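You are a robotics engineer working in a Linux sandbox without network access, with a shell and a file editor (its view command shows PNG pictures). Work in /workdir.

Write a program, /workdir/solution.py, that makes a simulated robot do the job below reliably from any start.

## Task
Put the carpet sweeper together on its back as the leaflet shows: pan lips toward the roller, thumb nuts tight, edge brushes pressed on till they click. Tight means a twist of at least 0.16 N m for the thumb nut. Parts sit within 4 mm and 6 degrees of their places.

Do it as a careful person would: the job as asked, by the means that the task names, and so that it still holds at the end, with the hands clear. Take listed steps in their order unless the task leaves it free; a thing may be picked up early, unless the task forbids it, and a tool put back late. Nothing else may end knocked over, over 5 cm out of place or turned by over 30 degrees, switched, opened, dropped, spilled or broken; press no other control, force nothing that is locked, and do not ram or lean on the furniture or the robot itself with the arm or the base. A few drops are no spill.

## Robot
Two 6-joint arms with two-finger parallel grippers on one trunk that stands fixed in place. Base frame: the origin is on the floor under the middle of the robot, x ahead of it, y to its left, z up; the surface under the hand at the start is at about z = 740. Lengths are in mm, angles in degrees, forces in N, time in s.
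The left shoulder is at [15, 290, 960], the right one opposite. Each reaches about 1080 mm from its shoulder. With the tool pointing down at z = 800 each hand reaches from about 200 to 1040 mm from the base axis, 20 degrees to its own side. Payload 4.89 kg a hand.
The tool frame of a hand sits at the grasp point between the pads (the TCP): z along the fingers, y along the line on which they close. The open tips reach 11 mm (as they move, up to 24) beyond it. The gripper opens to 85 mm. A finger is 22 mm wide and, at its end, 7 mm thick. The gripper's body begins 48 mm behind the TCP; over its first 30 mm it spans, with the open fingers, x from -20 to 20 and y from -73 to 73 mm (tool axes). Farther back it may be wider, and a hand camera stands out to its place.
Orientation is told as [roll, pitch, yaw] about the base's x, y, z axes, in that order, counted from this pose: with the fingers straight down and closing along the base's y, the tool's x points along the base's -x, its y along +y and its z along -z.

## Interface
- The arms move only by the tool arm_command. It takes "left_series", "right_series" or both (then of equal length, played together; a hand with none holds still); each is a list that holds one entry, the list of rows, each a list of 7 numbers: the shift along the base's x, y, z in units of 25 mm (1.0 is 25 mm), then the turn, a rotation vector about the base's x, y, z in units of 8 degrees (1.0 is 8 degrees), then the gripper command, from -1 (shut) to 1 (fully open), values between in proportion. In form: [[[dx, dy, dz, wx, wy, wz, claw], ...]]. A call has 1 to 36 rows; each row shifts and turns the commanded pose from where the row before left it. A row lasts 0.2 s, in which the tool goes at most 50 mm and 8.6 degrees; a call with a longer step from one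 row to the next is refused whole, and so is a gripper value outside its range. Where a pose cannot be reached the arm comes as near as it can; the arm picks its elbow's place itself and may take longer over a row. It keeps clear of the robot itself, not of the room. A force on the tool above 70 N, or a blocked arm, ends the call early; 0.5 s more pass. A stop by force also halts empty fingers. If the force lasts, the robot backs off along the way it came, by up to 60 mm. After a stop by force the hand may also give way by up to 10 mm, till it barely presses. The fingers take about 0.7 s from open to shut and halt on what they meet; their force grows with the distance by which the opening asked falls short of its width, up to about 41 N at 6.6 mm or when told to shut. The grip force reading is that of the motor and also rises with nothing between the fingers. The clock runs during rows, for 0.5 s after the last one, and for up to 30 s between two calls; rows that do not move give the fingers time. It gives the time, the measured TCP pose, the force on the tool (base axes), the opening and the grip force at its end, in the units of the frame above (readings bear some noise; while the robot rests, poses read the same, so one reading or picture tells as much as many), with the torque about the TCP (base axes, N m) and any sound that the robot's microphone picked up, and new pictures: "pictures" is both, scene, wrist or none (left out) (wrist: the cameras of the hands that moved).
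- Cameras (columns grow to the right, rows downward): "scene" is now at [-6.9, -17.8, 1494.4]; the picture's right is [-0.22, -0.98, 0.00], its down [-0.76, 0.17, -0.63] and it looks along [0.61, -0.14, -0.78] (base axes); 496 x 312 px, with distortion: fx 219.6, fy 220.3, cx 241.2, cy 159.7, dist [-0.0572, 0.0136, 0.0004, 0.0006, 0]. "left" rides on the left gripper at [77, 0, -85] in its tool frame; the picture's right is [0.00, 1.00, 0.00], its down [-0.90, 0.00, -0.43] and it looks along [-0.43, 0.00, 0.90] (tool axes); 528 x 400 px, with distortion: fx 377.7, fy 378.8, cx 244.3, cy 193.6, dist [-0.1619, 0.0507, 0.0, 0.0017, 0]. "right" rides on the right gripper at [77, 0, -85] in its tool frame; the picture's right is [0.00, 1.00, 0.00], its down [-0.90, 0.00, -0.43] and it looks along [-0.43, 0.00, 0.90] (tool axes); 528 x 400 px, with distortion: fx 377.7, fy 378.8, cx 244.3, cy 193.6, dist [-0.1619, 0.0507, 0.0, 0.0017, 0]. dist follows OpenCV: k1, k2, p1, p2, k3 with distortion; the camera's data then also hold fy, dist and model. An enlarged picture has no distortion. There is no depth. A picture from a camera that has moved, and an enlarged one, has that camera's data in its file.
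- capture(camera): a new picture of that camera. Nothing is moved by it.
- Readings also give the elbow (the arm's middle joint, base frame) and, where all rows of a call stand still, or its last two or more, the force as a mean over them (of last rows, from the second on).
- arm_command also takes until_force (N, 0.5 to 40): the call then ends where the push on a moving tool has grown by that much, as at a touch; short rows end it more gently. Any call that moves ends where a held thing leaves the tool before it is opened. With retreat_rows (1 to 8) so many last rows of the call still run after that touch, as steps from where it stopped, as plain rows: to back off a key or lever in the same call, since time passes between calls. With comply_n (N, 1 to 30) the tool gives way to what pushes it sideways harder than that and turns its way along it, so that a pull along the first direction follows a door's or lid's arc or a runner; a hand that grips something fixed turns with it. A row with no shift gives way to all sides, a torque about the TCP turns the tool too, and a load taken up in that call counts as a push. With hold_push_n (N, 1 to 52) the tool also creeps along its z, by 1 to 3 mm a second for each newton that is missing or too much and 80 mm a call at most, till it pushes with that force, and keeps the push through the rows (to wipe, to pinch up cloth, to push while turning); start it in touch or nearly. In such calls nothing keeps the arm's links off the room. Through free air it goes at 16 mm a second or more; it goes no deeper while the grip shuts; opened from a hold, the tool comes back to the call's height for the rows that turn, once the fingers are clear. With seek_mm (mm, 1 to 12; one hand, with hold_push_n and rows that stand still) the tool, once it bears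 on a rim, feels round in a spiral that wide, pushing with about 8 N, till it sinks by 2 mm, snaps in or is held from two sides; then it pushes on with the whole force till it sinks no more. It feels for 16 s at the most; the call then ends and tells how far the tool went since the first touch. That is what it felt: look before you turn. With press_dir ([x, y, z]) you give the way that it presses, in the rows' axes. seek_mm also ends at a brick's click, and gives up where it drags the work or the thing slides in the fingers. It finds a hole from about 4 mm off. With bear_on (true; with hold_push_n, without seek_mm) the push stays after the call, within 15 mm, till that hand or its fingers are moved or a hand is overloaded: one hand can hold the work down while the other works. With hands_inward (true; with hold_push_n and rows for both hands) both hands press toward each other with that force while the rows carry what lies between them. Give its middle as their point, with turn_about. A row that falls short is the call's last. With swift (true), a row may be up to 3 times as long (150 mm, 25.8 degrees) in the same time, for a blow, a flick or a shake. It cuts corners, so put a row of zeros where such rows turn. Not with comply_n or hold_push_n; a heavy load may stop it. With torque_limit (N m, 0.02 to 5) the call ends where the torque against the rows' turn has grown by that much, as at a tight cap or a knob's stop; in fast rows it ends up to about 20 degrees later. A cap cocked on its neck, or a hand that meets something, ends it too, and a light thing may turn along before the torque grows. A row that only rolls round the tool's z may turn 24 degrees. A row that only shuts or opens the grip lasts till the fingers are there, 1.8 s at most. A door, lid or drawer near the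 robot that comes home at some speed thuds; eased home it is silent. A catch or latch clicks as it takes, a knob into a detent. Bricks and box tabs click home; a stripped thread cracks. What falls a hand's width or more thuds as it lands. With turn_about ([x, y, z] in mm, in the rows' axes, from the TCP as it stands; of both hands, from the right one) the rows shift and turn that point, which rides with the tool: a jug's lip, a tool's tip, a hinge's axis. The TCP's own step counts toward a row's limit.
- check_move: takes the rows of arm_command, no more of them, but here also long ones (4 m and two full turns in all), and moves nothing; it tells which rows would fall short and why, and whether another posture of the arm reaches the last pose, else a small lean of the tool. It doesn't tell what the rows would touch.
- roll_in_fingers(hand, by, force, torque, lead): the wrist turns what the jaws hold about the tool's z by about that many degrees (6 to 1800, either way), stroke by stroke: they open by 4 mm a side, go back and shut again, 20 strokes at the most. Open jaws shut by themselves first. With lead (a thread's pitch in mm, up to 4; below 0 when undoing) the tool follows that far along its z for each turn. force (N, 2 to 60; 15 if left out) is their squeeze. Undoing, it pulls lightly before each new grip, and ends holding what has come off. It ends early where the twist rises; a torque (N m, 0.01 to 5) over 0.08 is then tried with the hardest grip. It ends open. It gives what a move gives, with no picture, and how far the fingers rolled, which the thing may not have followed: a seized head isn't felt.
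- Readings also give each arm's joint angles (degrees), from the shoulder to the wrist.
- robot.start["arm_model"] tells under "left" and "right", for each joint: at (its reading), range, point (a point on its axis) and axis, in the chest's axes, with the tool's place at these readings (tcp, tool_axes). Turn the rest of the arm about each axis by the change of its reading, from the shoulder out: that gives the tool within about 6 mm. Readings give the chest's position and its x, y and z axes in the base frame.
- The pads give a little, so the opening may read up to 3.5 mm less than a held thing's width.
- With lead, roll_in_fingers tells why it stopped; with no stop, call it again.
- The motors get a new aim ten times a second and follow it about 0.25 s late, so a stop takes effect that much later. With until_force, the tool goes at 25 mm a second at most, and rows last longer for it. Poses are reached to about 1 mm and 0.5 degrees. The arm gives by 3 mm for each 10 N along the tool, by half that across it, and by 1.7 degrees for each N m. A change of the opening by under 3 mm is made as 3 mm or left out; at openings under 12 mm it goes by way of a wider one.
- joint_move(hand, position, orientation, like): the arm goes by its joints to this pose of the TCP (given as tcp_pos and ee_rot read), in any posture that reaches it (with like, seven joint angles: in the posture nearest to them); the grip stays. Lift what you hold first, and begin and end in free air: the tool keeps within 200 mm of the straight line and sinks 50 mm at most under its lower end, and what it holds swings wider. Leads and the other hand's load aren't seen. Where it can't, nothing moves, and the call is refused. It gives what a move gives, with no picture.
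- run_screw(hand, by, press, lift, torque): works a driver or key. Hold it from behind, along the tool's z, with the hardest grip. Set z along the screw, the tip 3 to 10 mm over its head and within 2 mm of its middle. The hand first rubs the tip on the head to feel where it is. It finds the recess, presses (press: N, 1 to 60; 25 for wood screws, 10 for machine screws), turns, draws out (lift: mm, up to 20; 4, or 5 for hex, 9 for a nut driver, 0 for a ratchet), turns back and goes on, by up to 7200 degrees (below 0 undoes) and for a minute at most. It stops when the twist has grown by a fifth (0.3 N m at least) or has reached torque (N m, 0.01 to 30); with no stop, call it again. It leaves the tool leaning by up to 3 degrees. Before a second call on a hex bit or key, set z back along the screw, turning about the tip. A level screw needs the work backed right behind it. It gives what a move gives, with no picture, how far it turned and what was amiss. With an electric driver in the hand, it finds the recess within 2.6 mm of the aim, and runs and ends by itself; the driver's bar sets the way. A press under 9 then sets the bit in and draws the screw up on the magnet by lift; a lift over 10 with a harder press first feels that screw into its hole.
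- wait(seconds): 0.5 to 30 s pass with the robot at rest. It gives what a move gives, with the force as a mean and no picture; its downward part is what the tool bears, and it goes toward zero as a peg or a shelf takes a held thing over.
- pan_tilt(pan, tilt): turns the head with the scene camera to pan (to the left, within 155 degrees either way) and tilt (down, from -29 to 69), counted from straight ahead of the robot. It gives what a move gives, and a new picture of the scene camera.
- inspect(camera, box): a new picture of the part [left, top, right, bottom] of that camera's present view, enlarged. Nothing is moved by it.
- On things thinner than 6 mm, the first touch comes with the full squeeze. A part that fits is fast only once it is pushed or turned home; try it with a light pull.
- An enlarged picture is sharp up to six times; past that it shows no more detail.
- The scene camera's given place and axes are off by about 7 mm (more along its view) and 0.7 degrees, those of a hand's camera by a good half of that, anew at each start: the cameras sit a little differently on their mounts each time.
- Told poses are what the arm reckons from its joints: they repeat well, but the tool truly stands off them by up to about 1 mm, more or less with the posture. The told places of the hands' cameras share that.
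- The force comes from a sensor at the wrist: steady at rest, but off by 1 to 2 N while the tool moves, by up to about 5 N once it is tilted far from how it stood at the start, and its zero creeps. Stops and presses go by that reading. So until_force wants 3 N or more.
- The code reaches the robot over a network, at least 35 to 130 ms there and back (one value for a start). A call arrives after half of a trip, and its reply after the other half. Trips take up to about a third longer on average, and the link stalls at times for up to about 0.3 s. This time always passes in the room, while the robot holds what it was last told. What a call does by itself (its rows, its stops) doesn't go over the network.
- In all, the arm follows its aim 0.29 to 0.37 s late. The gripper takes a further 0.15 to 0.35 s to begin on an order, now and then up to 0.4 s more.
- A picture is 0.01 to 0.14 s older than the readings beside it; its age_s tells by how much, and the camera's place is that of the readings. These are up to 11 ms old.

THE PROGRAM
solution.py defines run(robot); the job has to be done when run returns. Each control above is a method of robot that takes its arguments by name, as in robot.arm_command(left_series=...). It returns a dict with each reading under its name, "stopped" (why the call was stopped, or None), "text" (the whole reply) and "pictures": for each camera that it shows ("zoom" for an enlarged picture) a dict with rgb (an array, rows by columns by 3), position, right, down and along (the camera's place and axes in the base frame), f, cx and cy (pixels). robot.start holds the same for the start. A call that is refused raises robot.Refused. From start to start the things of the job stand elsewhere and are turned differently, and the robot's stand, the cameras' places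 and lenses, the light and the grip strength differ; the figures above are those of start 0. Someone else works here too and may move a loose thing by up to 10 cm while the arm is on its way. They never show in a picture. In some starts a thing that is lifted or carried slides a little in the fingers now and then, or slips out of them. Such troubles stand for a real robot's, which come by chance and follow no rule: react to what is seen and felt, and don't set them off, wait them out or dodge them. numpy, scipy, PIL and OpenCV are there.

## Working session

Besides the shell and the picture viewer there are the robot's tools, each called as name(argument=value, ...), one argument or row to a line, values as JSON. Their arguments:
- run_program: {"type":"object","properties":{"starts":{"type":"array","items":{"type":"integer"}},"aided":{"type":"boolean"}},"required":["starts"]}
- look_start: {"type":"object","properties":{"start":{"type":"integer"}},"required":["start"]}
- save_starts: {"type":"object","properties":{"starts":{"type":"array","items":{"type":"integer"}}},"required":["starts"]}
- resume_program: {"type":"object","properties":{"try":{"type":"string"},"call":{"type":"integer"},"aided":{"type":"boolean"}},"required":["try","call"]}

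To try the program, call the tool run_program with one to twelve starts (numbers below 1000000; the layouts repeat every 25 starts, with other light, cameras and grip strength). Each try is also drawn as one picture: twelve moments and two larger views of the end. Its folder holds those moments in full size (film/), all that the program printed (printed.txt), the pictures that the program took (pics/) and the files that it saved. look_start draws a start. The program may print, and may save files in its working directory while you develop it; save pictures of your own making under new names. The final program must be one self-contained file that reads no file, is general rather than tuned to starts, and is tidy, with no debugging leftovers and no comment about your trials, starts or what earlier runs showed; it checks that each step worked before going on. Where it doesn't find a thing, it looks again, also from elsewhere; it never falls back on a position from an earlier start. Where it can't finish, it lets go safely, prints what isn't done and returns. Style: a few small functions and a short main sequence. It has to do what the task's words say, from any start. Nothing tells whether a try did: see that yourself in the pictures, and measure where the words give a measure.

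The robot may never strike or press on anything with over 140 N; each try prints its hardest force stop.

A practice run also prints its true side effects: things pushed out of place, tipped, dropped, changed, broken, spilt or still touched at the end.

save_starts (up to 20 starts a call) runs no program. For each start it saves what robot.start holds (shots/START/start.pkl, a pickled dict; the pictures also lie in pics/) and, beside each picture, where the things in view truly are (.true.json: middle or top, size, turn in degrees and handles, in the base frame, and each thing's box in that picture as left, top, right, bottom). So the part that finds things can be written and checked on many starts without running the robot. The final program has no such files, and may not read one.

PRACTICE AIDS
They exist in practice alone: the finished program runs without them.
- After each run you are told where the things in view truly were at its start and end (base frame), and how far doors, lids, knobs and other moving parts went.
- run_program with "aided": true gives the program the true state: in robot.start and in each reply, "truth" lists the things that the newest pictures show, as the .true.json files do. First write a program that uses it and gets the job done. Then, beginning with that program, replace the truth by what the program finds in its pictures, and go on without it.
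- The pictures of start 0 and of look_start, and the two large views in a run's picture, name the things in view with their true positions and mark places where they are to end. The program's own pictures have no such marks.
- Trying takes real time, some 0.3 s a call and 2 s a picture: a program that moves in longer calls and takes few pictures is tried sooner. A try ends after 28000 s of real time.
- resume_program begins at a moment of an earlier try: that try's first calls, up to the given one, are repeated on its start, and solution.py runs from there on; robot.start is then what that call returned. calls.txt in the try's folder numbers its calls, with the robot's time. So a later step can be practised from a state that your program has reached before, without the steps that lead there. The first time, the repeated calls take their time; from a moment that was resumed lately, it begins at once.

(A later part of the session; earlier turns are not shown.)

```bash
cd /workdir; ls runs; cat runs/013_start3/log.txt; cat runs/013_start3/printed.txt
```

```text
002_start1
003_start3
004_start3
005_start3
006_start3
007_start3
008_start3
009_start3
010_start0
010_start11
010_start12
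010_start15
010_start17
010_start2
010_start3
010_start8
011_start0
012_start11
012_start12
012_start15
012_start17
012_start2
012_start3
012_start8
013_start3
22/13   fit_shell -> ([  3.8 -13.9  -0.3   0.    0.   -0.6],[-6.3 -1.   6.3 -0.4  0.5  0.1],0.66) 
50/28   fit_shell -> ([  4.2 -14.5  -0.1   0.    0.   -0.6],[-4.4  0.6  6.7  0.2  0.2 -0.1],0.76) 
70/41   survey dust pan [ -16 -299  -28]t3 [  75 -299  -28]t3 [-146 -450    4]t12
70/41   survey brush roller [-107 -295  -13]t3
70/41   survey wiper strip [-186 -301  -33]t2
70/41   survey wheel [-10 259 -26]t3 [-11 361 -20]t2 [ 74 259 -19]t1 [ 72 359 -14]t1 [-132 -250  -14]t3 [ 55 318 -13]t13
70/41   survey axle cover [-180  311  -38]t2 [-99 311 -37]t2
70/41   survey thumb nut [-240  187  -63]t90 [-30 206 -28]t8 [ 19 207 -33]t7 [-129  145  -30]t5 [-239  209  -77]t92
70/41   survey edge brush [-244 -270  -38]t75 [-203 -167  -53]t2 [-129  -93  -50]t3 [-122   28  -59]t129
84/46    locate -> None 
84/46  choose -> None 
95/51    locate -> None 
95/51  choose -> None 
102/55    locate -> None 
102/55  choose -> None 
121/67   survey dust pan [  72 -298  -27]t7 [ -15 -300  -27]t4
133/72    locate -> None 
133/72  choose -> None 
145/77    locate -> None 
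145/77  choose -> None 
168/89   survey dust pan [  75 -300  -26]t2 [-117 -447  -37]t48 [ -15 -299  -29]t3 [  30 -300  -28]t1
174/93      outline (v40,v41) moved [-0.2  1.3 -1.   4.5 -0.3  0.1] share 0.62 err[-0.5 -0.2 -0.7] tilt0
174/93    locate -> [  75.9 -299.9  -24.4   -0.8   -0.3   90. ] err[-0.5 -0.2 -0.7] tilt0
174/93  choose -> Plan(66,right,part[  75.9 -299.9  -24.4    0.     0.    90. ],grasp[ 0.   0.  23.9  0.   0.   0. ],seat[ 61.2   0.  -20.    0.    0.   90. ]) 
182/97   pick_up -> True 
185/99      outline (v42) moved [-0.  -0.1  1.4  0.3 -0.4  0.1] share 0.67 err[ 0.4 -0.1  0.7] tilt0
185/99   pose_in_hand -> [ -0.   -0.1 -22.5   0.3  -0.4   0.1] 
190/101   insert -> True 
201/107      outline (v43,v44) moved [-0.1  0.8  0.6 -1.1  0.5  0.1] share 0.67 err[-1.3 -0.5  0.3] tilt0
201/107  sits -> True 
201/107 fit_part dust pan [ 61.2   0.  -20.    0.    0.   90. ] -> None 
214/112    locate -> None 
214/112  choose -> None 
218/116      outline (v47,v48) moved [-0.1  0.   0.6 -1.2  0.1  0.1] share 0.74 err[-0.7 -1.5 -0.1] tilt0
218/116    locate -> [ -16.7 -299.9  -24.    -2.1    0.2   90. ] err[-0.7 -1.5 -0.1] tilt0
218/116  choose -> Plan(4,left,part[ -16.7 -299.9  -24.     0.     0.    90. ],grasp[ 0.   0.  23.9  0.   0.   0. ],seat[-61.2   0.  -20.    0.    0.  -90. ]) 
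230/120   pick_up -> True 
236/122      outline (v49) moved [ 0.1 -0.9  0.1  1.4  0.  -0. ] share 0.65 err[-1.1 -0.6 -0.3] tilt0
236/122   pose_in_hand -> [  0.1  -0.9 -23.8   1.4   0.   -0. ] 
241/124       * stopped in row 12 (left hand): touch [-59.1   0.3   4.6  -1.4   0.1 -90. ] w 56.10 F [0.1 0.1 0. ]
241/124   insert -> True 
249/130      outline (v50,v51) moved [ 0.6  0.6  0.3 -1.  -0.3 -0.1] share 0.70 err[ 0.2 -0.8  0.3] tilt0
249/130  sits -> True 
249/130 fit_part dust pan [-61.2   0.  -20.    0.    0.  -90. ] -> None 
259/135      outline (v52,v53) moved [-0.8  0.1  0.3  0.   0.2  0.2] share 0.58 err[ 0.3 -0.4 -0.7] tilt11
259/135    locate -> [-106.4 -294.6  -13.4    0.     0.4   90. ] err[ 0.3 -0.4 -0.7] tilt11
259/135  choose -> Plan(29,right,part[-106.4 -294.6  -13.4    0.     0.    90. ],grasp[ 0.   0.  17.1  0.   0.   0. ],seat[  0.   0. -10.   0.   0.  90.]) 
268/139   pick_up -> True 
271/141      outline (v54) moved [-1.3 -0.9 -0.3  0.   1.6 -0.2] share 0.68 err[ 0.9 -1.5 -1. ] tilt11
271/141   pose_in_hand -> [ -1.3  -0.9 -17.4   0.    1.6  -0.2] 
274/143       * stopped in row 7 (right hand): touch [-0.2  0.3 15.8  0.2 -1.7 90.1] w 49.60 F [0.3 0.1 0.9]
276/144       * stopped in row 3 (right hand): touch [-0.4  0.1 15.8  0.1 -1.7 90.1] w 49.60 F [ 0.  -0.2  0.6]
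276/144   insert -> True 
286/150      outline (v55,v56) moved [ 0.8  1.   1.2 -0.   0.2  0.2] share 0.50 err[-0.3 -0.1  0.9] tilt11
286/150  sits -> True 
286/150 fit_part brush roller [  0.   0. -10.   0.   0.  90.] -> None 
299/155      outline (v57,v58) moved [ 0.  -0.2  1.8 -0.4 -1.9 -0. ] share 0.89 err[-0.6 -0.8  0.3] tilt0
299/155    locate -> [-187.7 -299.3  -25.6   -0.9    0.1   89.9] err[-0.6 -0.8  0.3] tilt0
299/155  choose -> Plan(5,left,part[-187.7 -299.3  -25.6    0.     0.    89.9],grasp[ 0.   0.  28.4  0.   0.   0. ],seat[95.2  0.  -2.   0.   0.  90. ]) 
312/159   pick_up -> True 
315/161      outline (v59) moved [ 0.5 -1.1  6.5  0.1  2.8  0.2] share 0.75 err[2.  0.5 8.5] tilt0
315/161   pose_in_hand -> [  0.5  -1.1 -21.8   0.1   2.8   0.2] 
318/163       * stopped in row 4 (left hand): touch [94.1 -1.6 35.1  0.1 -2.9 89.9] w 2.70 F [-0.3  0.3 -0.5]
320/164       * stopped in row 3 (left hand): touch [94.  -1.4 30.4  0.1 -2.8 89.9] w 2.70 F [-1.2 -0.3  1.2]
321/165       * stopped in row 3 (left hand): touch [94.2 -1.2 30.2  0.1 -2.8 89.9] w 2.70 F [-0.8 -0.4  0.9]
323/167       * stopped in row 3 (left hand): touch [94.6 -1.5 29.6 -0.4 -2.8 90. ] w 2.70 F [-0.4 -0.4  1.6]
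324/168       * stopped in row 3 (left hand): touch [94.5 -1.5 29.5 -0.4 -2.8 89.9] w 2.70 F [-0.7 -0.2  0.6]
326/170       * stopped in row 3 (left hand): touch [93.7 -1.5 29.3  0.1 -2.7 89.9] w 2.70 F [0.  0.1 1.3]
327/171       * stopped in row 3 (left hand): touch [93.7 -1.4 29.2  0.1 -2.7 89.9] w 2.70 F [0.1 0.7 0.3]
329/173       * stopped in row 3 (left hand): touch [93.9 -1.4 29.3  0.1 -3.2 89.9] w 2.70 F [-0.2 -0.1  0.9]
330/174       * stopped in row 3 (left hand): touch [93.9 -1.3 28.7 -0.1 -3.1 89.8] w 2.70 F [0.  0.2 0.5]
332/176       * stopped in row 2 (left hand): touch [94.2 -1.7 31.1 -0.1 -2.5 89.8] w 2.70 F [-1.1 -0.5  0. ]
335/178       * stopped in row 4 (left hand): touch [94.9 -1.  28.3 -0.1 -3.  89.8] w 2.70 F [-0.6  0.1  0.6]
336/179       * stopped in row 3 (left hand): touch [94.9 -1.  28.3 -0.1 -2.9 89.8] w 2.70 F [-1.  -0.1  0.9]
338/181       * stopped in row 4 (left hand): touch [93.5 -0.8 27.6 -0.4 -2.4 89.9] w 2.70 F [ 0.5 -0.3  0.5]
339/182       * stopped in row 3 (left hand): touch [93.7 -0.9 27.8  0.1 -2.8 89.9] w 2.70 F [0.8 0.2 1.6]
341/184       * stopped in row 3 (left hand): touch [93.4 -1.6 30.  -0.1 -3.  90. ] w 2.70 F [ 0.7  0.7 -0.4]
343/186       * stopped in row 3 (left hand): touch [94.1 -1.8 30.9  0.1 -3.  89.9] w 2.70 F [-1.2  2.1  0.6]
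344/187       * stopped in row 3 (left hand): touch [94.3 -1.8 29.8 -0.  -2.9 89.9] w 2.70 F [-1.2  1.9 -1.2]
346/188       * stopped in row 2 (left hand): touch [94.4 -2.1 29.  -0.  -2.9 89.9] w 2.70 F [-1.2  3.4 -0.7]
348/190       * stopped in row 3 (left hand): touch [95.1 -2.1 30.9  0.4 -3.  89.8] w 2.70 F [-4.5  3.4  1.6]
350/192       * stopped in row 3 (left hand): touch [93.6 -1.7 33.1 -0.6 -2.  89.8] w 2.70 F [-1.   0.1 -0.9]
352/194       * stopped in row 5 (left hand): touch [94.1 -0.3 27.1 -0.1 -2.9 89.8] w 2.70 F [ 0.  -2.1  1. ]
353/195       * stopped in row 3 (left hand): touch [94.1 -0.3 27.1 -0.1 -2.9 89.8] w 2.70 F [ 0.4 -1.6  0.2]
356/197       * stopped in row 3 (left hand): touch [94.3 -1.8 27.2 -0.1 -3.2 89.8] w 2.70 F [-1.9  2.5  1.5]
357/198       * stopped in row 3 (left hand): touch [94.1 -1.7 27.2 -0.2 -3.1 90. ] w 2.70 F [-1.7  3.2  1.4]
359/200       * stopped in row 2 (left hand): touch [95.3 -1.5 30.1  0.5 -2.5 89.9] w 2.70 F [-0.1 -0.6  0.4]
361/202       * stopped in row 3 (left hand): touch [93.3 -0.1 31.6 -0.5 -2.5 89.9] w 2.70 F [-1.   0.1 -0.2]
362/203       * stopped in row 3 (left hand): touch [93.2  0.  29.3 -0.6 -2.6 90.1] w 2.70 F [ 0.1 -0.7 -0.4]
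363/204       * stopped in row 3 (left hand): touch [93.4  0.1 28.  -0.5 -3.  90.1] w 2.70 F [ 3.1  0.2 -1.6]
364/205       * stopped in row 3 (left hand): touch [93.6 -0.1 27.2  0.1 -2.9 90. ] w 2.70 F [ 3.1 -0.5  0.2]
367/207       * stopped in row 3 (left hand): touch [93.3 -1.5 27.3 -0.  -2.9 89.9] w 2.70 F [3.3 3.7 0.7]
368/208       * stopped in row 2 (left hand): touch [93.2 -1.6 27.3 -0.3 -3.  90. ] w 2.70 F [1.5 3.6 0.6]
370/210       * stopped in row 2 (left hand): touch [94.2 -2.2 27.8  0.6 -3.3 89.8] w 2.70 F [ 1.4  3.  -0.9]
370/210   insert -> False 
376/212       * stopped in row 7 (left hand): touch [  28.4 -201.5    2.4   -0.1   -1.9   -0.3] w 2.70 F [-0.6 -0.1  1.2]
377/213       * stopped in row 2 (left hand): touch [  28.2 -201.4    2.4   -0.1   -2.2   -0.4] w 2.70 F [-0.9 -1.   0.7]
380/215   set_down -> None 
385/219      outline (v60,v61) moved [ 0.3 -0.   1.5  0.2 -1.5  0. ] share 0.88 err[ 0.1 -1.5  0.1] tilt0
385/219    locate -> [  29.2 -202.3  -27.8   -0.7   -0.2  179.5] err[ 0.1 -1.5  0.1] tilt0
385/219  choose -> Plan(1,left,part[  29.2 -202.3  -27.8    0.     0.   179.5],grasp[  0.    0.   28.4   0.    0.  180. ],seat[ 95.2   0.   -2.    0.    0.  -90. ]) 
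393/223   pick_up -> True 
396/225      outline (v62) moved [ 4.6  1.5  7.7 -0.1 -1.7 -0. ] share 0.86 err[ 1.4 -5.4  8.2] tilt0
396/225   pose_in_hand -> [ -4.6  -1.5 -20.7  -0.1  -1.7 180. ] 
399/227       * stopped in row 2 (left hand): touch [93.9  4.2 41.1  0.  -1.9 90.3] w 2.70 F [ 0.9  0.  -0.1]
401/229       * stopped in row 3 (left hand): touch [94.4  4.4 41.3  0.  -1.4 89.8] w 2.70 F [-0.4 -0.3  0.1]
402/230       * stopped in row 3 (left hand): touch [94.5  4.5 40.6 -0.1 -1.4 89.9] w 2.70 F [-0.2 -0.1 -0.1]
404/232       * stopped in row 3 (left hand): touch [93.2  3.6 40.4 -0.4 -1.7 90.1] w 2.70 F [-0.1 -0.3 -0.1]
405/233       * stopped in row 3 (left hand): touch [93.1  3.7 39.5 -0.2 -1.6 90. ] w 2.70 F [ 0.5 -0.3 -0.2]
407/235       * stopped in row 3 (left hand): touch [93.4  4.5 38.5 -0.3 -1.6 90. ] w 2.70 F [ 0.5 -1.   1.2]
409/236       * stopped in row 3 (left hand): touch [93.4  4.5 38.3 -0.3 -1.6 90. ] w 2.70 F [-0.5 -0.5  0.7]
411/238       * stopped in row 3 (left hand): touch [93.8  3.4 37.9  0.2 -1.6 90. ] w 2.70 F [-0.6 -0.9  0.8]
412/239       * stopped in row 3 (left hand): touch [94.   3.  37.4  0.2 -1.9 90.1] w 2.70 F [-0.5 -0.3 -0.6]
414/241       * stopped in row 3 (left hand): touch [94.   5.  36.8 -0.3 -1.4 90.1] w 2.70 F [ 0.2  0.3 -0.6]
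415/242       * stopped in row 2 (left hand): touch [94.1  4.7 36.3 -0.3 -1.5 90.1] w 2.70 F [-1.  -0.6  0.7]
417/244       * stopped in row 3 (left hand): touch [93.4  5.  35.5 -0.3 -2.  90. ] w 2.70 F [ 1.2 -0.6  0.1]
418/245       * stopped in row 3 (left hand): touch [93.5  5.  35.2 -0.1 -2.  90. ] w 2.70 F [-0.1 -0.4 -0.3]
421/247       * stopped in row 3 (left hand): touch [93.   3.3 36.4 -0.4 -1.5 90.1] w 2.70 F [ 2.6 -0.2 -1.1]
422/248       * stopped in row 3 (left hand): touch [93.2  3.1 35.2 -0.2 -1.4 90.1] w 2.70 F [ 2.5 -0.1 -1.5]
423/249       * stopped in row 3 (left hand): touch [93.2  3.1 34.8 -0.1 -1.4 90.1] w 2.70 F [ 2.7 -0.3 -2. ]
425/251       * stopped in row 3 (left hand): touch [93.8  3.1 34.4  0.3 -1.9 90.1] w 2.70 F [-1.3 -0.6  1.4]
426/252       * stopped in row 3 (left hand): touch [93.8  3.1 34.4  0.3 -1.9 90.1] w 2.70 F [-1.3 -0.2  0.4]
428/254       * stopped in row 3 (left hand): touch [94.6  4.  35.2 -0.3 -1.5 89.9] w 2.70 F [-2.8 -0.4 -0.8]
429/255       * stopped in row 2 (left hand): touch [94.6  3.9 35.6 -0.4 -1.4 89.9] w 2.70 F [-0.9 -1.4 -0.1]
432/257       * stopped in row 3 (left hand): touch [93.1  3.9 37.6 -0.3 -1.4 90.1] w 2.70 F [ 0.1  0.5 -0.1]
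433/258       * stopped in row 4 (left hand): touch [93.4  4.6 34.6 -0.1 -1.8 90.1] w 2.70 F [ 1.8 -0.3  0. ]
434/259       * stopped in row 3 (left hand): touch [93.4  4.5 34.5 -0.2 -1.8 90. ] w 2.70 F [ 2.5  0.1 -0.6]
436/261       * stopped in row 3 (left hand): touch [93.1  5.2 34.5 -0.1 -1.8 90.1] w 2.70 F [ 0.4 -0.5  0. ]
437/262       * stopped in row 2 (left hand): touch [93.1  5.2 34.5 -0.1 -1.7 90.1] w 2.70 F [0.7 0.  0.3]
439/264       * stopped in row 3 (left hand): touch [93.5  2.9 34.3 -0.1 -1.7 90.1] w 2.70 F [ 0.3 -0.3 -1.2]
440/265       * stopped in row 2 (left hand): touch [93.4  2.8 34.3 -0.1 -1.7 90.1] w 2.70 F [-0.1 -0.5 -0.5]
443/267       * stopped in row 3 (left hand): touch [94.5  5.4 34.5  0.2 -1.6 89.9] w 2.70 F [-0.1  0.4  0.1]
444/268       * stopped in row 2 (left hand): touch [94.6  5.3 34.4  0.2 -1.6 89.9] w 2.70 F [-1.  -0.2  0.4]
446/270       * stopped in row 3 (left hand): touch [93.   5.3 34.4 -0.4 -1.6 90. ] w 2.70 F [1.1 0.3 0.6]
447/271       * stopped in row 3 (left hand): touch [93.   5.3 34.4 -0.4 -1.6 90. ] w 2.70 F [-0.8 -0.2  1.7]
449/273       * stopped in row 3 (left hand): touch [93.2  3.2 36.2 -0.2 -1.6 90.1] w 2.70 F [ 3.6  0.5 -1.1]
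452/275       * stopped in row 4 (left hand): touch [93.6  1.7 33.9 -0.  -1.6 90.1] w 2.70 F [-0.4  0.8  1.4]
453/276       * stopped in row 3 (left hand): touch [93.7  1.6 33.9  0.1 -1.6 90.1] w 2.70 F [-0.2  0.2  0.2]
453/276   insert -> False 
459/278       * stopped in row 5 (left hand): touch [  33.5 -199.3    7.4   -0.2   -1.7   -0.1] w 2.70 F [-1.5 -0.8  0.4]
460/279       * stopped in row 2 (left hand): touch [  33.7 -198.8    7.2   -0.2   -1.7   -0.1] w 2.70 F [-0.2 -0.7  1.2]
463/281   set_down -> None 
468/285    locate -> None 
468/285  choose -> None 
486/296   survey wiper strip [-17 -18   2]t9 [ 13  17 -29]t2
498/301    locate -> None 
498/301  choose -> None 
503/305    locate -> None 
503/305  choose -> None 
519/316   survey wiper strip
539/328   survey wiper strip
560/340   survey wiper strip
580/352   survey wiper strip [-19 -20   2]t5 [ 15  18 -31]t2
591/357    locate -> None 
591/357  choose -> None 
591/357 Traceback (most recent call last):
  File "solution.py", line 1031, in run
    try: _run(Spy(robot))
         ~~~~^^^^^^^^^^^^
  File "solution.py", line 959, in run
    fit_part(bench, kind, seat)
    ~~~~~~~~^^^^^^^^^^^^^^^^^^^
  File "solution.py", line 1009, in g
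    r=f(*a,**k); K=[x for x in a if isinstance(x,Kind)]
  File "solution.py", line 948, in fit_part
    raise Failed(f"a {kind.name} could not be fitted")
<run_path>.Failed: a wiper strip could not be fitted

EXC Failed('a wiper strip could not be fitted')
fitted 3 real 1084
```

```bash
cd /workdir; cat dev/src/10_base.py dev/src/20_view.py dev/src/30_hand.py dev/src/40_shell.py
```

```text
"""Puts the carpet sweeper together, step by step as its leaflet shows.

Poses are 4 x 4 matrices in the shell's frame: the origin is in the middle of its upper rim, x points
to the wiper's side, y to the left and z up. Lengths are in mm, angles in degrees. A hand's pose is that
of its TCP: the fingers point along -z and close along y, and the camera sits on the -x side.
"""
from dataclasses import dataclass
from itertools import product

import cv2
import numpy as np
from numpy.linalg import inv, norm
from scipy.ndimage import map_coordinates
from scipy.optimize import least_squares
from scipy.spatial import cKDTree
from scipy.spatial.transform import Rotation

RIM_OVER_FLOOR = 793.0
BOARD, TABLE = -44.0, -53.0
TRAVEL_HEIGHT = 90.0
SIDES = {"left": 1, "right": -1}


class Failed(Exception):
    """A step that cannot be finished."""


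# ---------------------------------------------------------------- geometry

def pose(x=0, y=0, z=0, roll=0, pitch=0, yaw=0):
    matrix = np.eye(4)
    matrix[:3, :3] = Rotation.from_euler("xyz", [roll, pitch, yaw], degrees=True).as_matrix()
    matrix[:3, 3] = x, y, z
    return matrix


def numbers(matrix):
    """The six numbers of a pose."""
    return np.r_[matrix[:3, 3], Rotation.from_matrix(matrix[:3, :3]).as_euler("xyz", degrees=True)]


def apply(matrix, points):
    return np.asarray(points, float) @ matrix[:3, :3].T + matrix[:3, 3]


def unit(vectors):
    return vectors / np.maximum(norm(vectors, axis=-1, keepdims=True), 1e-9)


def wrap(angle, period=360):
    return (angle + period / 2) % period - period / 2


def bearing(vector):
    return np.degrees(np.arctan2(vector[1], vector[0]))


def tilt(placed):
    return np.degrees(np.arccos(np.clip(placed[2, 2], -1, 1)))


def apart(first, second):
    """Distance between two poses as seen from above."""
    return norm(first[:2, 3] - second[:2, 3])


def block(xs, ys, zs):
    return np.array(list(product(xs, ys, zs)), float)


def ring(radius, height, count=32):
    turn = np.linspace(0, 2 * np.pi, count, endpoint=False)
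    return np.c_[radius * np.cos(turn), radius * np.sin(turn), np.full(count, float(height))]


def lathe(*profile):
    """Corners of a round body about z, from (radius, height) pairs."""
    return np.vstack([ring(radius, height) for radius, height in profile])


def loop(corners):
    return np.stack([corners, np.roll(corners, -1, 0)], 1)


def rectangle(x0, x1, y0, y1, z):
    return loop(np.array([[x0, y0, z], [x1, y0, z], [x1, y1, z], [x0, y1, z]], float))


def mirrored(segments):
    return np.vstack([np.array(segments, float) * [sx, sy, 1] for sx, sy in product((1, -1), repeat=2)])


def dots(segments, spacing):
    """Points spread evenly along segments, each with its segment's direction."""
    along = segments[:, 1] - segments[:, 0]
    ends = np.r_[0, np.cumsum(norm(along, axis=1))]
    at = np.arange(spacing / 2, ends[-1], spacing)
    which = np.searchsorted(ends, at) - 1
    direction = unit(along[which])
    return segments[which, 0] + direction * (at - ends[which])[:, None], direction


def tip_reach(opening):
    """How far the finger tips stand out past the TCP; they swing on 57.5 mm links."""
    return np.sqrt(57.5 ** 2 - (opening / 2 - 5.5) ** 2) - 33


# ---------------------------------------------------------------- pictures

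WOOD = np.array([148.0, 122.0, 90.0])


def finger_bodies(opening):
    """Corners of the pads and links of both fingers, in the hand's frame."""
    gap, tip = opening / 2, -tip_reach(opening)
    pad = block((-11.5, 11.5), (gap - 0.3, gap + 8), (tip - 0.3, tip + 38))
    back = block((-9, 9), (gap, gap + 13.5), (tip + 5, tip + 38))
    link = np.vstack([block((-15, 15), (gap, gap + 16), (tip + 37,)), block((-20, 20), (2, 25), (50,))])
    knuckle = block((-9, 9), (gap + 5, gap + 34), (tip + 42, 50))
    return [body * [1, side, 1] for body in (pad, back, link, knuckle) for side in (1, -1)]


class View:
    """A picture with its camera's pose and lens."""

    def __init__(self, picture, frame, mount=np.eye(4), wood=WOOD):
        self.rgb = np.asarray(picture["rgb"])
        self.told = np.eye(4)
        self.told[:3] = np.c_[picture["right"], picture["down"], picture["along"], picture["position"]]
        self.camera = inv(frame) @ self.told @ mount
        self.focal = np.array([picture["f"], picture.get("fy", picture["f"])])
        self.centre = np.array([picture["cx"], picture["cy"]])
        self.lens = np.array(picture.get("dist", np.zeros(5)), float)
        self.size = np.array(self.rgb.shape[1::-1])
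        self.clear = np.ones(self.rgb.shape[:2], np.uint8)
        self.smooth = cv2.GaussianBlur(self.rgb.astype(np.float32), (0, 0), 0.8)
        self.slopes = np.dstack(np.gradient(cv2.GaussianBlur(np.sqrt(self.smooth), (0, 0), 2), axis=(1, 0)))
        red, green, blue = np.moveaxis(np.log((self.smooth + 3) / wood), -1, 0)
        self.redness, self.blueness, self.lightness = red - green, blue - green, green - np.median(green)

    def pixels(self, seen):
        """Where points given in the camera's frame lie in the picture."""
        x, y = (np.clip(seen[..., i] / np.maximum(seen[..., 2], 1), -9, 9) for i in (0, 1))
        k1, k2, p1, p2, _ = self.lens
        r2 = x * x + y * y
        scale = 1 + k1 * r2 + k2 * r2 * r2
        bent = [x * scale + 2 * p1 * x * y + p2 * (r2 + 2 * x * x), y * scale + p1 * (r2 + 2 * y * y) + 2 * p2 * x * y]
        return np.stack(bent, -1) * self.focal + self.centre

    def project(self, points):
        return self.pixels(apply(inv(self.camera), points))

    def on_level(self, pixels, height):
        """The points at that height which show at these pixels."""
        flat = (np.reshape(pixels, (-1, 1, 2)) - self.centre) / self.focal
        rays = np.c_[cv2.undistortPoints(flat, np.eye(3), self.lens)[:, 0], np.ones(len(flat))] @ self.camera[:3, :3].T
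        return self.camera[:3, 3] + rays * (height - self.camera[2, 3]) / np.minimum(rays[:, 2:], -0.05)

    def fill(self, image, corners, value):
        cv2.fillConvexPoly(image, cv2.convexHull(np.round(self.project(corners) * 8).astype(np.int32)), value, shift=3)

    def index(self, pixels):
        column, row = np.moveaxis(np.clip(np.round(pixels), 0, self.size - 1).astype(int), -1, 0)
        return row, column

    def shows(self, pixels, margin=3):
        """Which of these pixels are inside the picture and not behind a finger."""
        inside = np.all((pixels >= margin) & (pixels < self.size - margin - 1), -1)
        return inside & (self.clear[self.index(pixels)] > 0)


def sample(image, pixels):
    layers = np.atleast_3d(image)
    where = [pixels[..., 1], pixels[..., 0]]
    return np.stack([map_coordinates(layers[..., i], where, order=1, mode="nearest") for i in range(layers.shape[2])], -1)


def red(view):
    return (view.redness > 0.45) & (view.blueness > -0.3)


def yellow(view):
    return (view.blueness < -0.33) & (abs(view.redness - 0.2) < 0.45)


def green(view):
    return (view.redness < -0.27) & (view.blueness < 0.1)


def blue(view):
    return (view.redness < -0.33) & (view.blueness > 0.4)


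def black(view):
    return (view.lightness < -0.5) & (abs(view.redness + 0.2) < 0.2) & (view.blueness > 0.17)


def pale(view):
    return (view.lightness > -0.45) & (abs(view.redness + 0.2) < 0.2) & (view.blueness > 0.25)


def edge_scores(view, outline, poses):
    """How well an outline lies on the picture's edges in each of these poses."""
    points, directions = outline
    placed = inv(view.camera) @ poses
    at, ahead = (view.pixels(np.einsum("nij,mj->nmi", placed[:, :3, :3], some) + placed[:, None, :3, 3])
                 for some in (points, points + directions))
    along, shown = unit(ahead - at), view.shows(at)
    slope = view.slopes[view.index(at)]
    across = norm(slope[..., :3] * along[..., 1:] - slope[..., 3:] * along[..., :1], axis=-1)
    return (np.minimum(across, 0.2) * shown).sum(1) / np.maximum(shown.sum(1), 0.3 * len(points))


def find_edges(view, image, seen, ahead, reach):
    """For model points in the camera's frame: the strongest edge across each, its normal, and which were found."""
    at = view.pixels(seen)
    along = unit(view.pixels(ahead) - at)
    normal = along[:, ::-1] * [-1, 1]
    steps = np.linspace(-reach - 1, reach + 1, int(4 * reach) + 5)
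    line = at[:, None] + normal[:, None] * steps[:, None]
    profile = sum(sample(image, line + along[:, None] * shift) for shift in (-1.5, 0, 1.5)) / 3
    slope = norm(np.gradient(profile, steps, axis=1), axis=2)
    best = np.argmax(slope * np.exp(-0.5 * (steps / reach) ** 2), 1).clip(1, len(steps) - 2)
    before, peak, after = (slope[np.arange(len(at)), best + i] for i in (-1, 0, 1))
    offset = steps[best] + (steps[1] - steps[0]) * 0.5 * (before - after) / np.minimum(before + after - 2 * peak, -1e-6)
    found = (peak >= before) & (peak >= after) & (peak > 0.16)
    edge = at + normal * np.where(found, offset, 0)[:, None]
    return edge, normal, found & view.shows(edge), view.shows(at)


def fit_edges(views, to_cameras, outline, guess, spread, reaches):
    """Moves a model till its outline lies on the pictures' edges; gives its numbers and the share that fits.

    to_cameras(numbers) gives the model's pose in each camera, outline(view, that pose) its points and directions.
    """
    spread = np.asarray(spread, float)
    best = np.asarray(guess, float)
    images = [np.sqrt(view.smooth) for view in views]
    for reach in reaches:
        matches, shown = [], 0
        for view, image, placed in zip(views, images, to_cameras(best)):
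            points, directions = outline(view, placed)
            edge, normal, found, visible = find_edges(
                view, image, apply(placed, points), apply(placed, points + 0.2 * directions), reach)
            matches.append((points[found], edge[found], normal[found]))
            shown += visible.sum()

        def gaps(trial):
            return np.concatenate([((view.pixels(apply(placed, points)) - edge) * normal).sum(1)
                                   for view, placed, (points, edge, normal) in zip(views, to_cameras(trial), matches)])

        def cost(trial, scale=reach / 4):
            gap = gaps(trial) / scale
            return np.r_[np.sign(gap) * np.sqrt(np.log1p(gap ** 2)), trial / spread]

        best = least_squares(cost, best, x_scale=spread, max_nfev=8).x
    return best, np.sum(abs(gaps(best)) < reaches[-1] / 2) / max(shown, 20)


# ---------------------------------------------------------------- hands

class Hand:
    """One arm with its gripper and camera. Each keeps its own idea of where the shell is."""

    def __init__(self, robot, side, frame):
        self.robot, self.side, self.frame = robot, side, frame
        self.reply = robot.start
        self.mount, self.wood = np.eye(4), WOOD
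        self.opening = 85.0
        self.aim = self.measured()
        self.parked = False

    def read(self, name):
        return np.array(self.reply[f"{self.side}_{name}"], float)

    def measured(self):
        return np.r_[self.read("tcp_pos"), self.read("ee_rot")]

    def pose(self):
        return inv(self.frame) @ pose(*self.measured())

    def width(self):
        return float(self.read("grip_width"))

    def base(self):
        return np.add(self.robot.start["arm_model"][self.side]["point"][0], self.robot.start["chest position"])

    def slack(self, target):
        """How much farther the arm could stretch than this pose needs."""
        placed = self.frame @ target
        wrist = apply(placed, [0, 0, 242]) - self.base()
        outward = np.array([*unit(wrist[:2]), 0])
        lean = np.arctan2(-placed[:3, 2] @ outward, placed[2, 2])
        radial = np.sqrt(max(wrist[:2] @ wrist[:2] - 133 ** 2, 0))
        return 817 - np.hypot(radial - 100 * np.cos(lean), wrist[2] - 100 * np.sin(lean))

    def command(self, rows, **options):
        claw = float(np.clip(self.opening / 42.5 - 1, -1, 1))
        series = [[*map(float, row), claw] for row in rows]
        self.reply = self.robot.arm_command(**{f"{self.side}_series": [series]}, **options)
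        return self.reply["stopped"]

    def move(self, *targets, step=45.0, **options):
        """Goes through the poses in straight lines; gives the reason if it was stopped on the way."""
        self.parked = False
        way = [self.aim]
        for target in targets:
            goal = numbers(self.frame @ target)
            change = goal - way[-1]
            count = int(np.ceil(max(norm(change[:3]) / step, norm(change[3:]) / 8, 1)))
            way.extend(np.linspace(way[-1], goal, count + 1)[1:])
        way = np.array(way)
        turns = Rotation.from_euler("xyz", way[:, 3:], degrees=True)
        rows = np.c_[np.diff(way[:, :3], axis=0) / 25, (turns[1:] * turns[:-1].inv()).as_rotvec(degrees=True) / 8]
        for first in range(0, len(rows), 36):
            stopped = self.command(rows[first:first + 36], **options)
            if stopped:
                self.aim = self.measured()
                return stopped
        self.aim = way[-1]
        if not options:
            self.aim = self.aim + 0.3 * np.clip(self.measured() - self.aim, -2, 2)
        return None

    def travel(self, target):
        """Goes to a pose over the top of everything, and round the leaflet that stands behind the shell."""
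        here = self.pose()
        height = max(TRAVEL_HEIGHT, min(here[2, 3], target[2, 3]))
        way = [here.copy(), target.copy()]
        for point in way:
            point[2, 3] = max(point[2, 3], height)
        if norm(here[:2, 3] - target[:2, 3]) > 120:
            way[1:1] = [pose(70 - point[0, 3]) @ point for point in way if point[0, 3] > 100]
        return self.move(*way, target)

    def feel(self, target, force=5):
        """Goes straight to a pose, gently; False if something is in the way."""
        for _ in range(5):
            before = self.pose()
            stopped = self.move(target, step=4, until_force=force)
            if not stopped or norm(self.pose()[:3, 3] - target[:3, 3]) < 2.5:
                return True
            if norm(self.pose()[:3, 3] - before[:3, 3]) < 1 or "left the tool" in stopped:
                break
        return False

    def visit(self, stand):
        """Goes to a place to look from, or as near as the arm reaches."""
        homeward = unit((apply(inv(self.frame), self.base()) - stand[:3, 3]) * [1, 1, 0])
        self.opening = 85
        self.travel(pose(*homeward * 1.15 * max(0, 20 - self.slack(stand))) @ stand)

    def grip(self, opening):
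        self.opening = opening
        self.command([np.zeros(6)])
        return self.width()

    def park(self):
        if not self.parked:
            self.opening = 85
            self.travel(inv(self.frame) @ pose(340, 600 * SIDES[self.side], 1030))
            self.parked = True

    def view(self, picture):
        view = View(picture, self.frame, self.mount, self.wood)
        for body in finger_bodies(self.width()):
            view.fill(view.clear, apply(self.pose(), body), 0)
        return view

    def look(self):
        return self.view(self.robot.capture(camera=self.side)["pictures"][self.side])

    def zoom(self, points):
        """An enlarged picture that takes in these points."""
        lens = self.robot.start["pictures"][self.side]
        whole = View(lens, np.eye(4))
        camera = inv(pose(*np.r_[self.robot.start[f"{self.side}_tcp_pos"], self.robot.start[f"{self.side}_ee_rot"]]))
        pixels = whole.pixels(apply(inv(self.pose() @ camera @ whole.told @ self.mount), points))
        low, high = pixels.min(0), pixels.max(0)
        half = whole.size / 2 * np.clip(np.max((high - low) / whole.size), 0.2, 0.98)
        middle = np.clip((low + high) / 2, half, whole.size - half)
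        box = [int(value) for value in (*(middle - half), *(middle + half))]
        return self.view(self.robot.inspect(camera=self.side, box=box)["pictures"]["zoom"])


# ---------------------------------------------------------------- the shell

RIM = dots(mirrored([
    [(93, 68, 0), (93, 125, 0)], [(0, 127.75, 0), (90, 127.75, 0)], [(76.3, 87, 0), (76.3, 120, 0)],
    [(90.4, 35, 0), (90.4, 76, 0)],
    *([(x0, y, 0), (x1, y, 0)] for y in (80.3, 83.7, 122.35) for x0, x1 in ((7, 30), (44, 74)))]) - [0, 0, 0.5], 4.0)


def rough_shell(view):
    """Pose of the shell in the view's frame, by matching its red shape from above, and how well that fits."""
    cell, low, high = 4.0, np.array([250, -600]), np.array([1100, 600])
    grid = np.stack(np.meshgrid(*(np.arange(a, b, cell) for a, b in zip(low, high)), indexing="ij"), -1)
    pixels = view.project(np.dstack([grid, np.full(grid.shape[:2], RIM_OVER_FLOOR - 8)]))
    redness = ((red(view)[view.index(pixels)] - 0.4) * view.shows(pixels)).astype(np.float32)
    around = np.stack(np.meshgrid(*[np.arange(-50, 51) * cell] * 2, [0], indexing="ij"), -1)[:, :, 0]
    found = []
    for yaw in range(-45, 46, 2):
        x, y, _ = abs(np.moveaxis(apply(pose(yaw=-yaw), around), -1, 0))
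        inside = (x < 93) & (y < 128) | (abs(x - 44) < 14) & (y < 161)
        border = (x < 125) & (y < 165) & ~inside
        score = cv2.filter2D(redness, -1, np.float32(inside / inside.sum() - border / border.sum()),
                             borderType=cv2.BORDER_CONSTANT)
        found.append((score.max(), yaw, grid.reshape(-1, 2)[score.argmax()]))
    score, yaw, middle = max(found, key=lambda match: match[0])
    return pose(*middle, RIM_OVER_FLOOR, yaw=yaw), score


def find_shell(robot):
    """The shell's rough pose in the base frame, from the head's camera."""
    picture = robot.start["pictures"]["scene"]
    for pan, tilt in ((0, 50), (25, 50), (-25, 50), (0, 35), (None, None)):
        frame, score = rough_shell(View(picture, np.eye(4)))
        if score > 0.5:
            return frame
        if pan is not None:
            picture = robot.pan_tilt(pan=pan, tilt=tilt)["pictures"]["scene"]
    raise Failed("the shell was not found")


def fit_shell(views):
    """The shell's pose and how the camera sits on its hand, as changes to what the views were made with."""
    spread = np.array([15, 15, 0.7, 3, 4, 4, 4, 0.4, 0.4, 0.4])

    def to_cameras(trial):
        return [inv(view.camera @ pose(*trial[4:])) @ pose(*trial[:3], yaw=trial[3]) for view in views]

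    shifts = np.array([pose(x, y, yaw=yaw) for x, y, yaw in product(range(-39, 40, 3), range(-39, 40, 3), (-2, 0, 2))])
    sparse = [part[::3] for part in RIM]
    corners = block((-93, 93), (-128, 128), (0,))
    seen = [apply(inv(view.camera) @ shifts[edge_scores(view, sparse, shifts).argmax()], corners) for view in views]

    def cost(trial):
        gaps = [apply(placed, corners) - found for placed, found in zip(to_cameras(trial), seen)]
        return np.r_[np.ravel(gaps) / 3, trial / spread]

    guess = least_squares(cost, np.zeros(10), loss="cauchy").x
    best, share = fit_edges(views, to_cameras, lambda view, placed: RIM, guess, spread, (6, 4, 3, 2, 2))
    return pose(*best[:3], yaw=best[3]), pose(*best[4:]), share


def calibrate(hand):
    """Looks at the shell with the hand turned, lowered and leaning, to place both it and the camera."""
    side = SIDES[hand.side]
    stands = [pose(-75, 25 * side, 200), pose(-25, 45 * side, 160, yaw=90 * side), pose(-25, 45 * side, 160, yaw=-90 * side),
              pose(-40, 45 * side, 85), pose(-110, 30 * side, 110, pitch=-28), pose(-45, 45 * side, 170, pitch=14)]
    for _ in range(3):
        views = []
        for stand in stands:
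            hand.visit(stand)
            views.append(hand.zoom(block((-100, 100), (-135, 135), (0,))))
        shift, mount, share = fit_shell(views)
        if share > 0.4:
            hand.frame, hand.mount = hand.frame @ shift, mount
            return
        stands = [pose(-10, 15 * side, 25) @ stand for stand in stands]
    raise Failed("the shell's rim could not be made out")


def balance_colours(hand):
    """Takes the board's wood as the measure for this camera's colours."""
    hand.visit(pose(-200, 100 * SIDES[hand.side], 230))
    view = hand.look()
    pixels = view.project(block(np.arange(-225, -100, 8), np.arange(-390, 390, 8), (BOARD,)))
    hand.wood = np.median(view.smooth[view.index(pixels[view.shows(pixels)])], 0) + 3


def ground(points):
    """Height of the table, the board or the shell under these points."""
    x, y = points[..., 0], points[..., 1]
    return np.select([(abs(x) < 94) & (abs(y) < 129), (abs(x + 58) < 174) & (abs(y) < 420)], [0, BOARD], TABLE)
```

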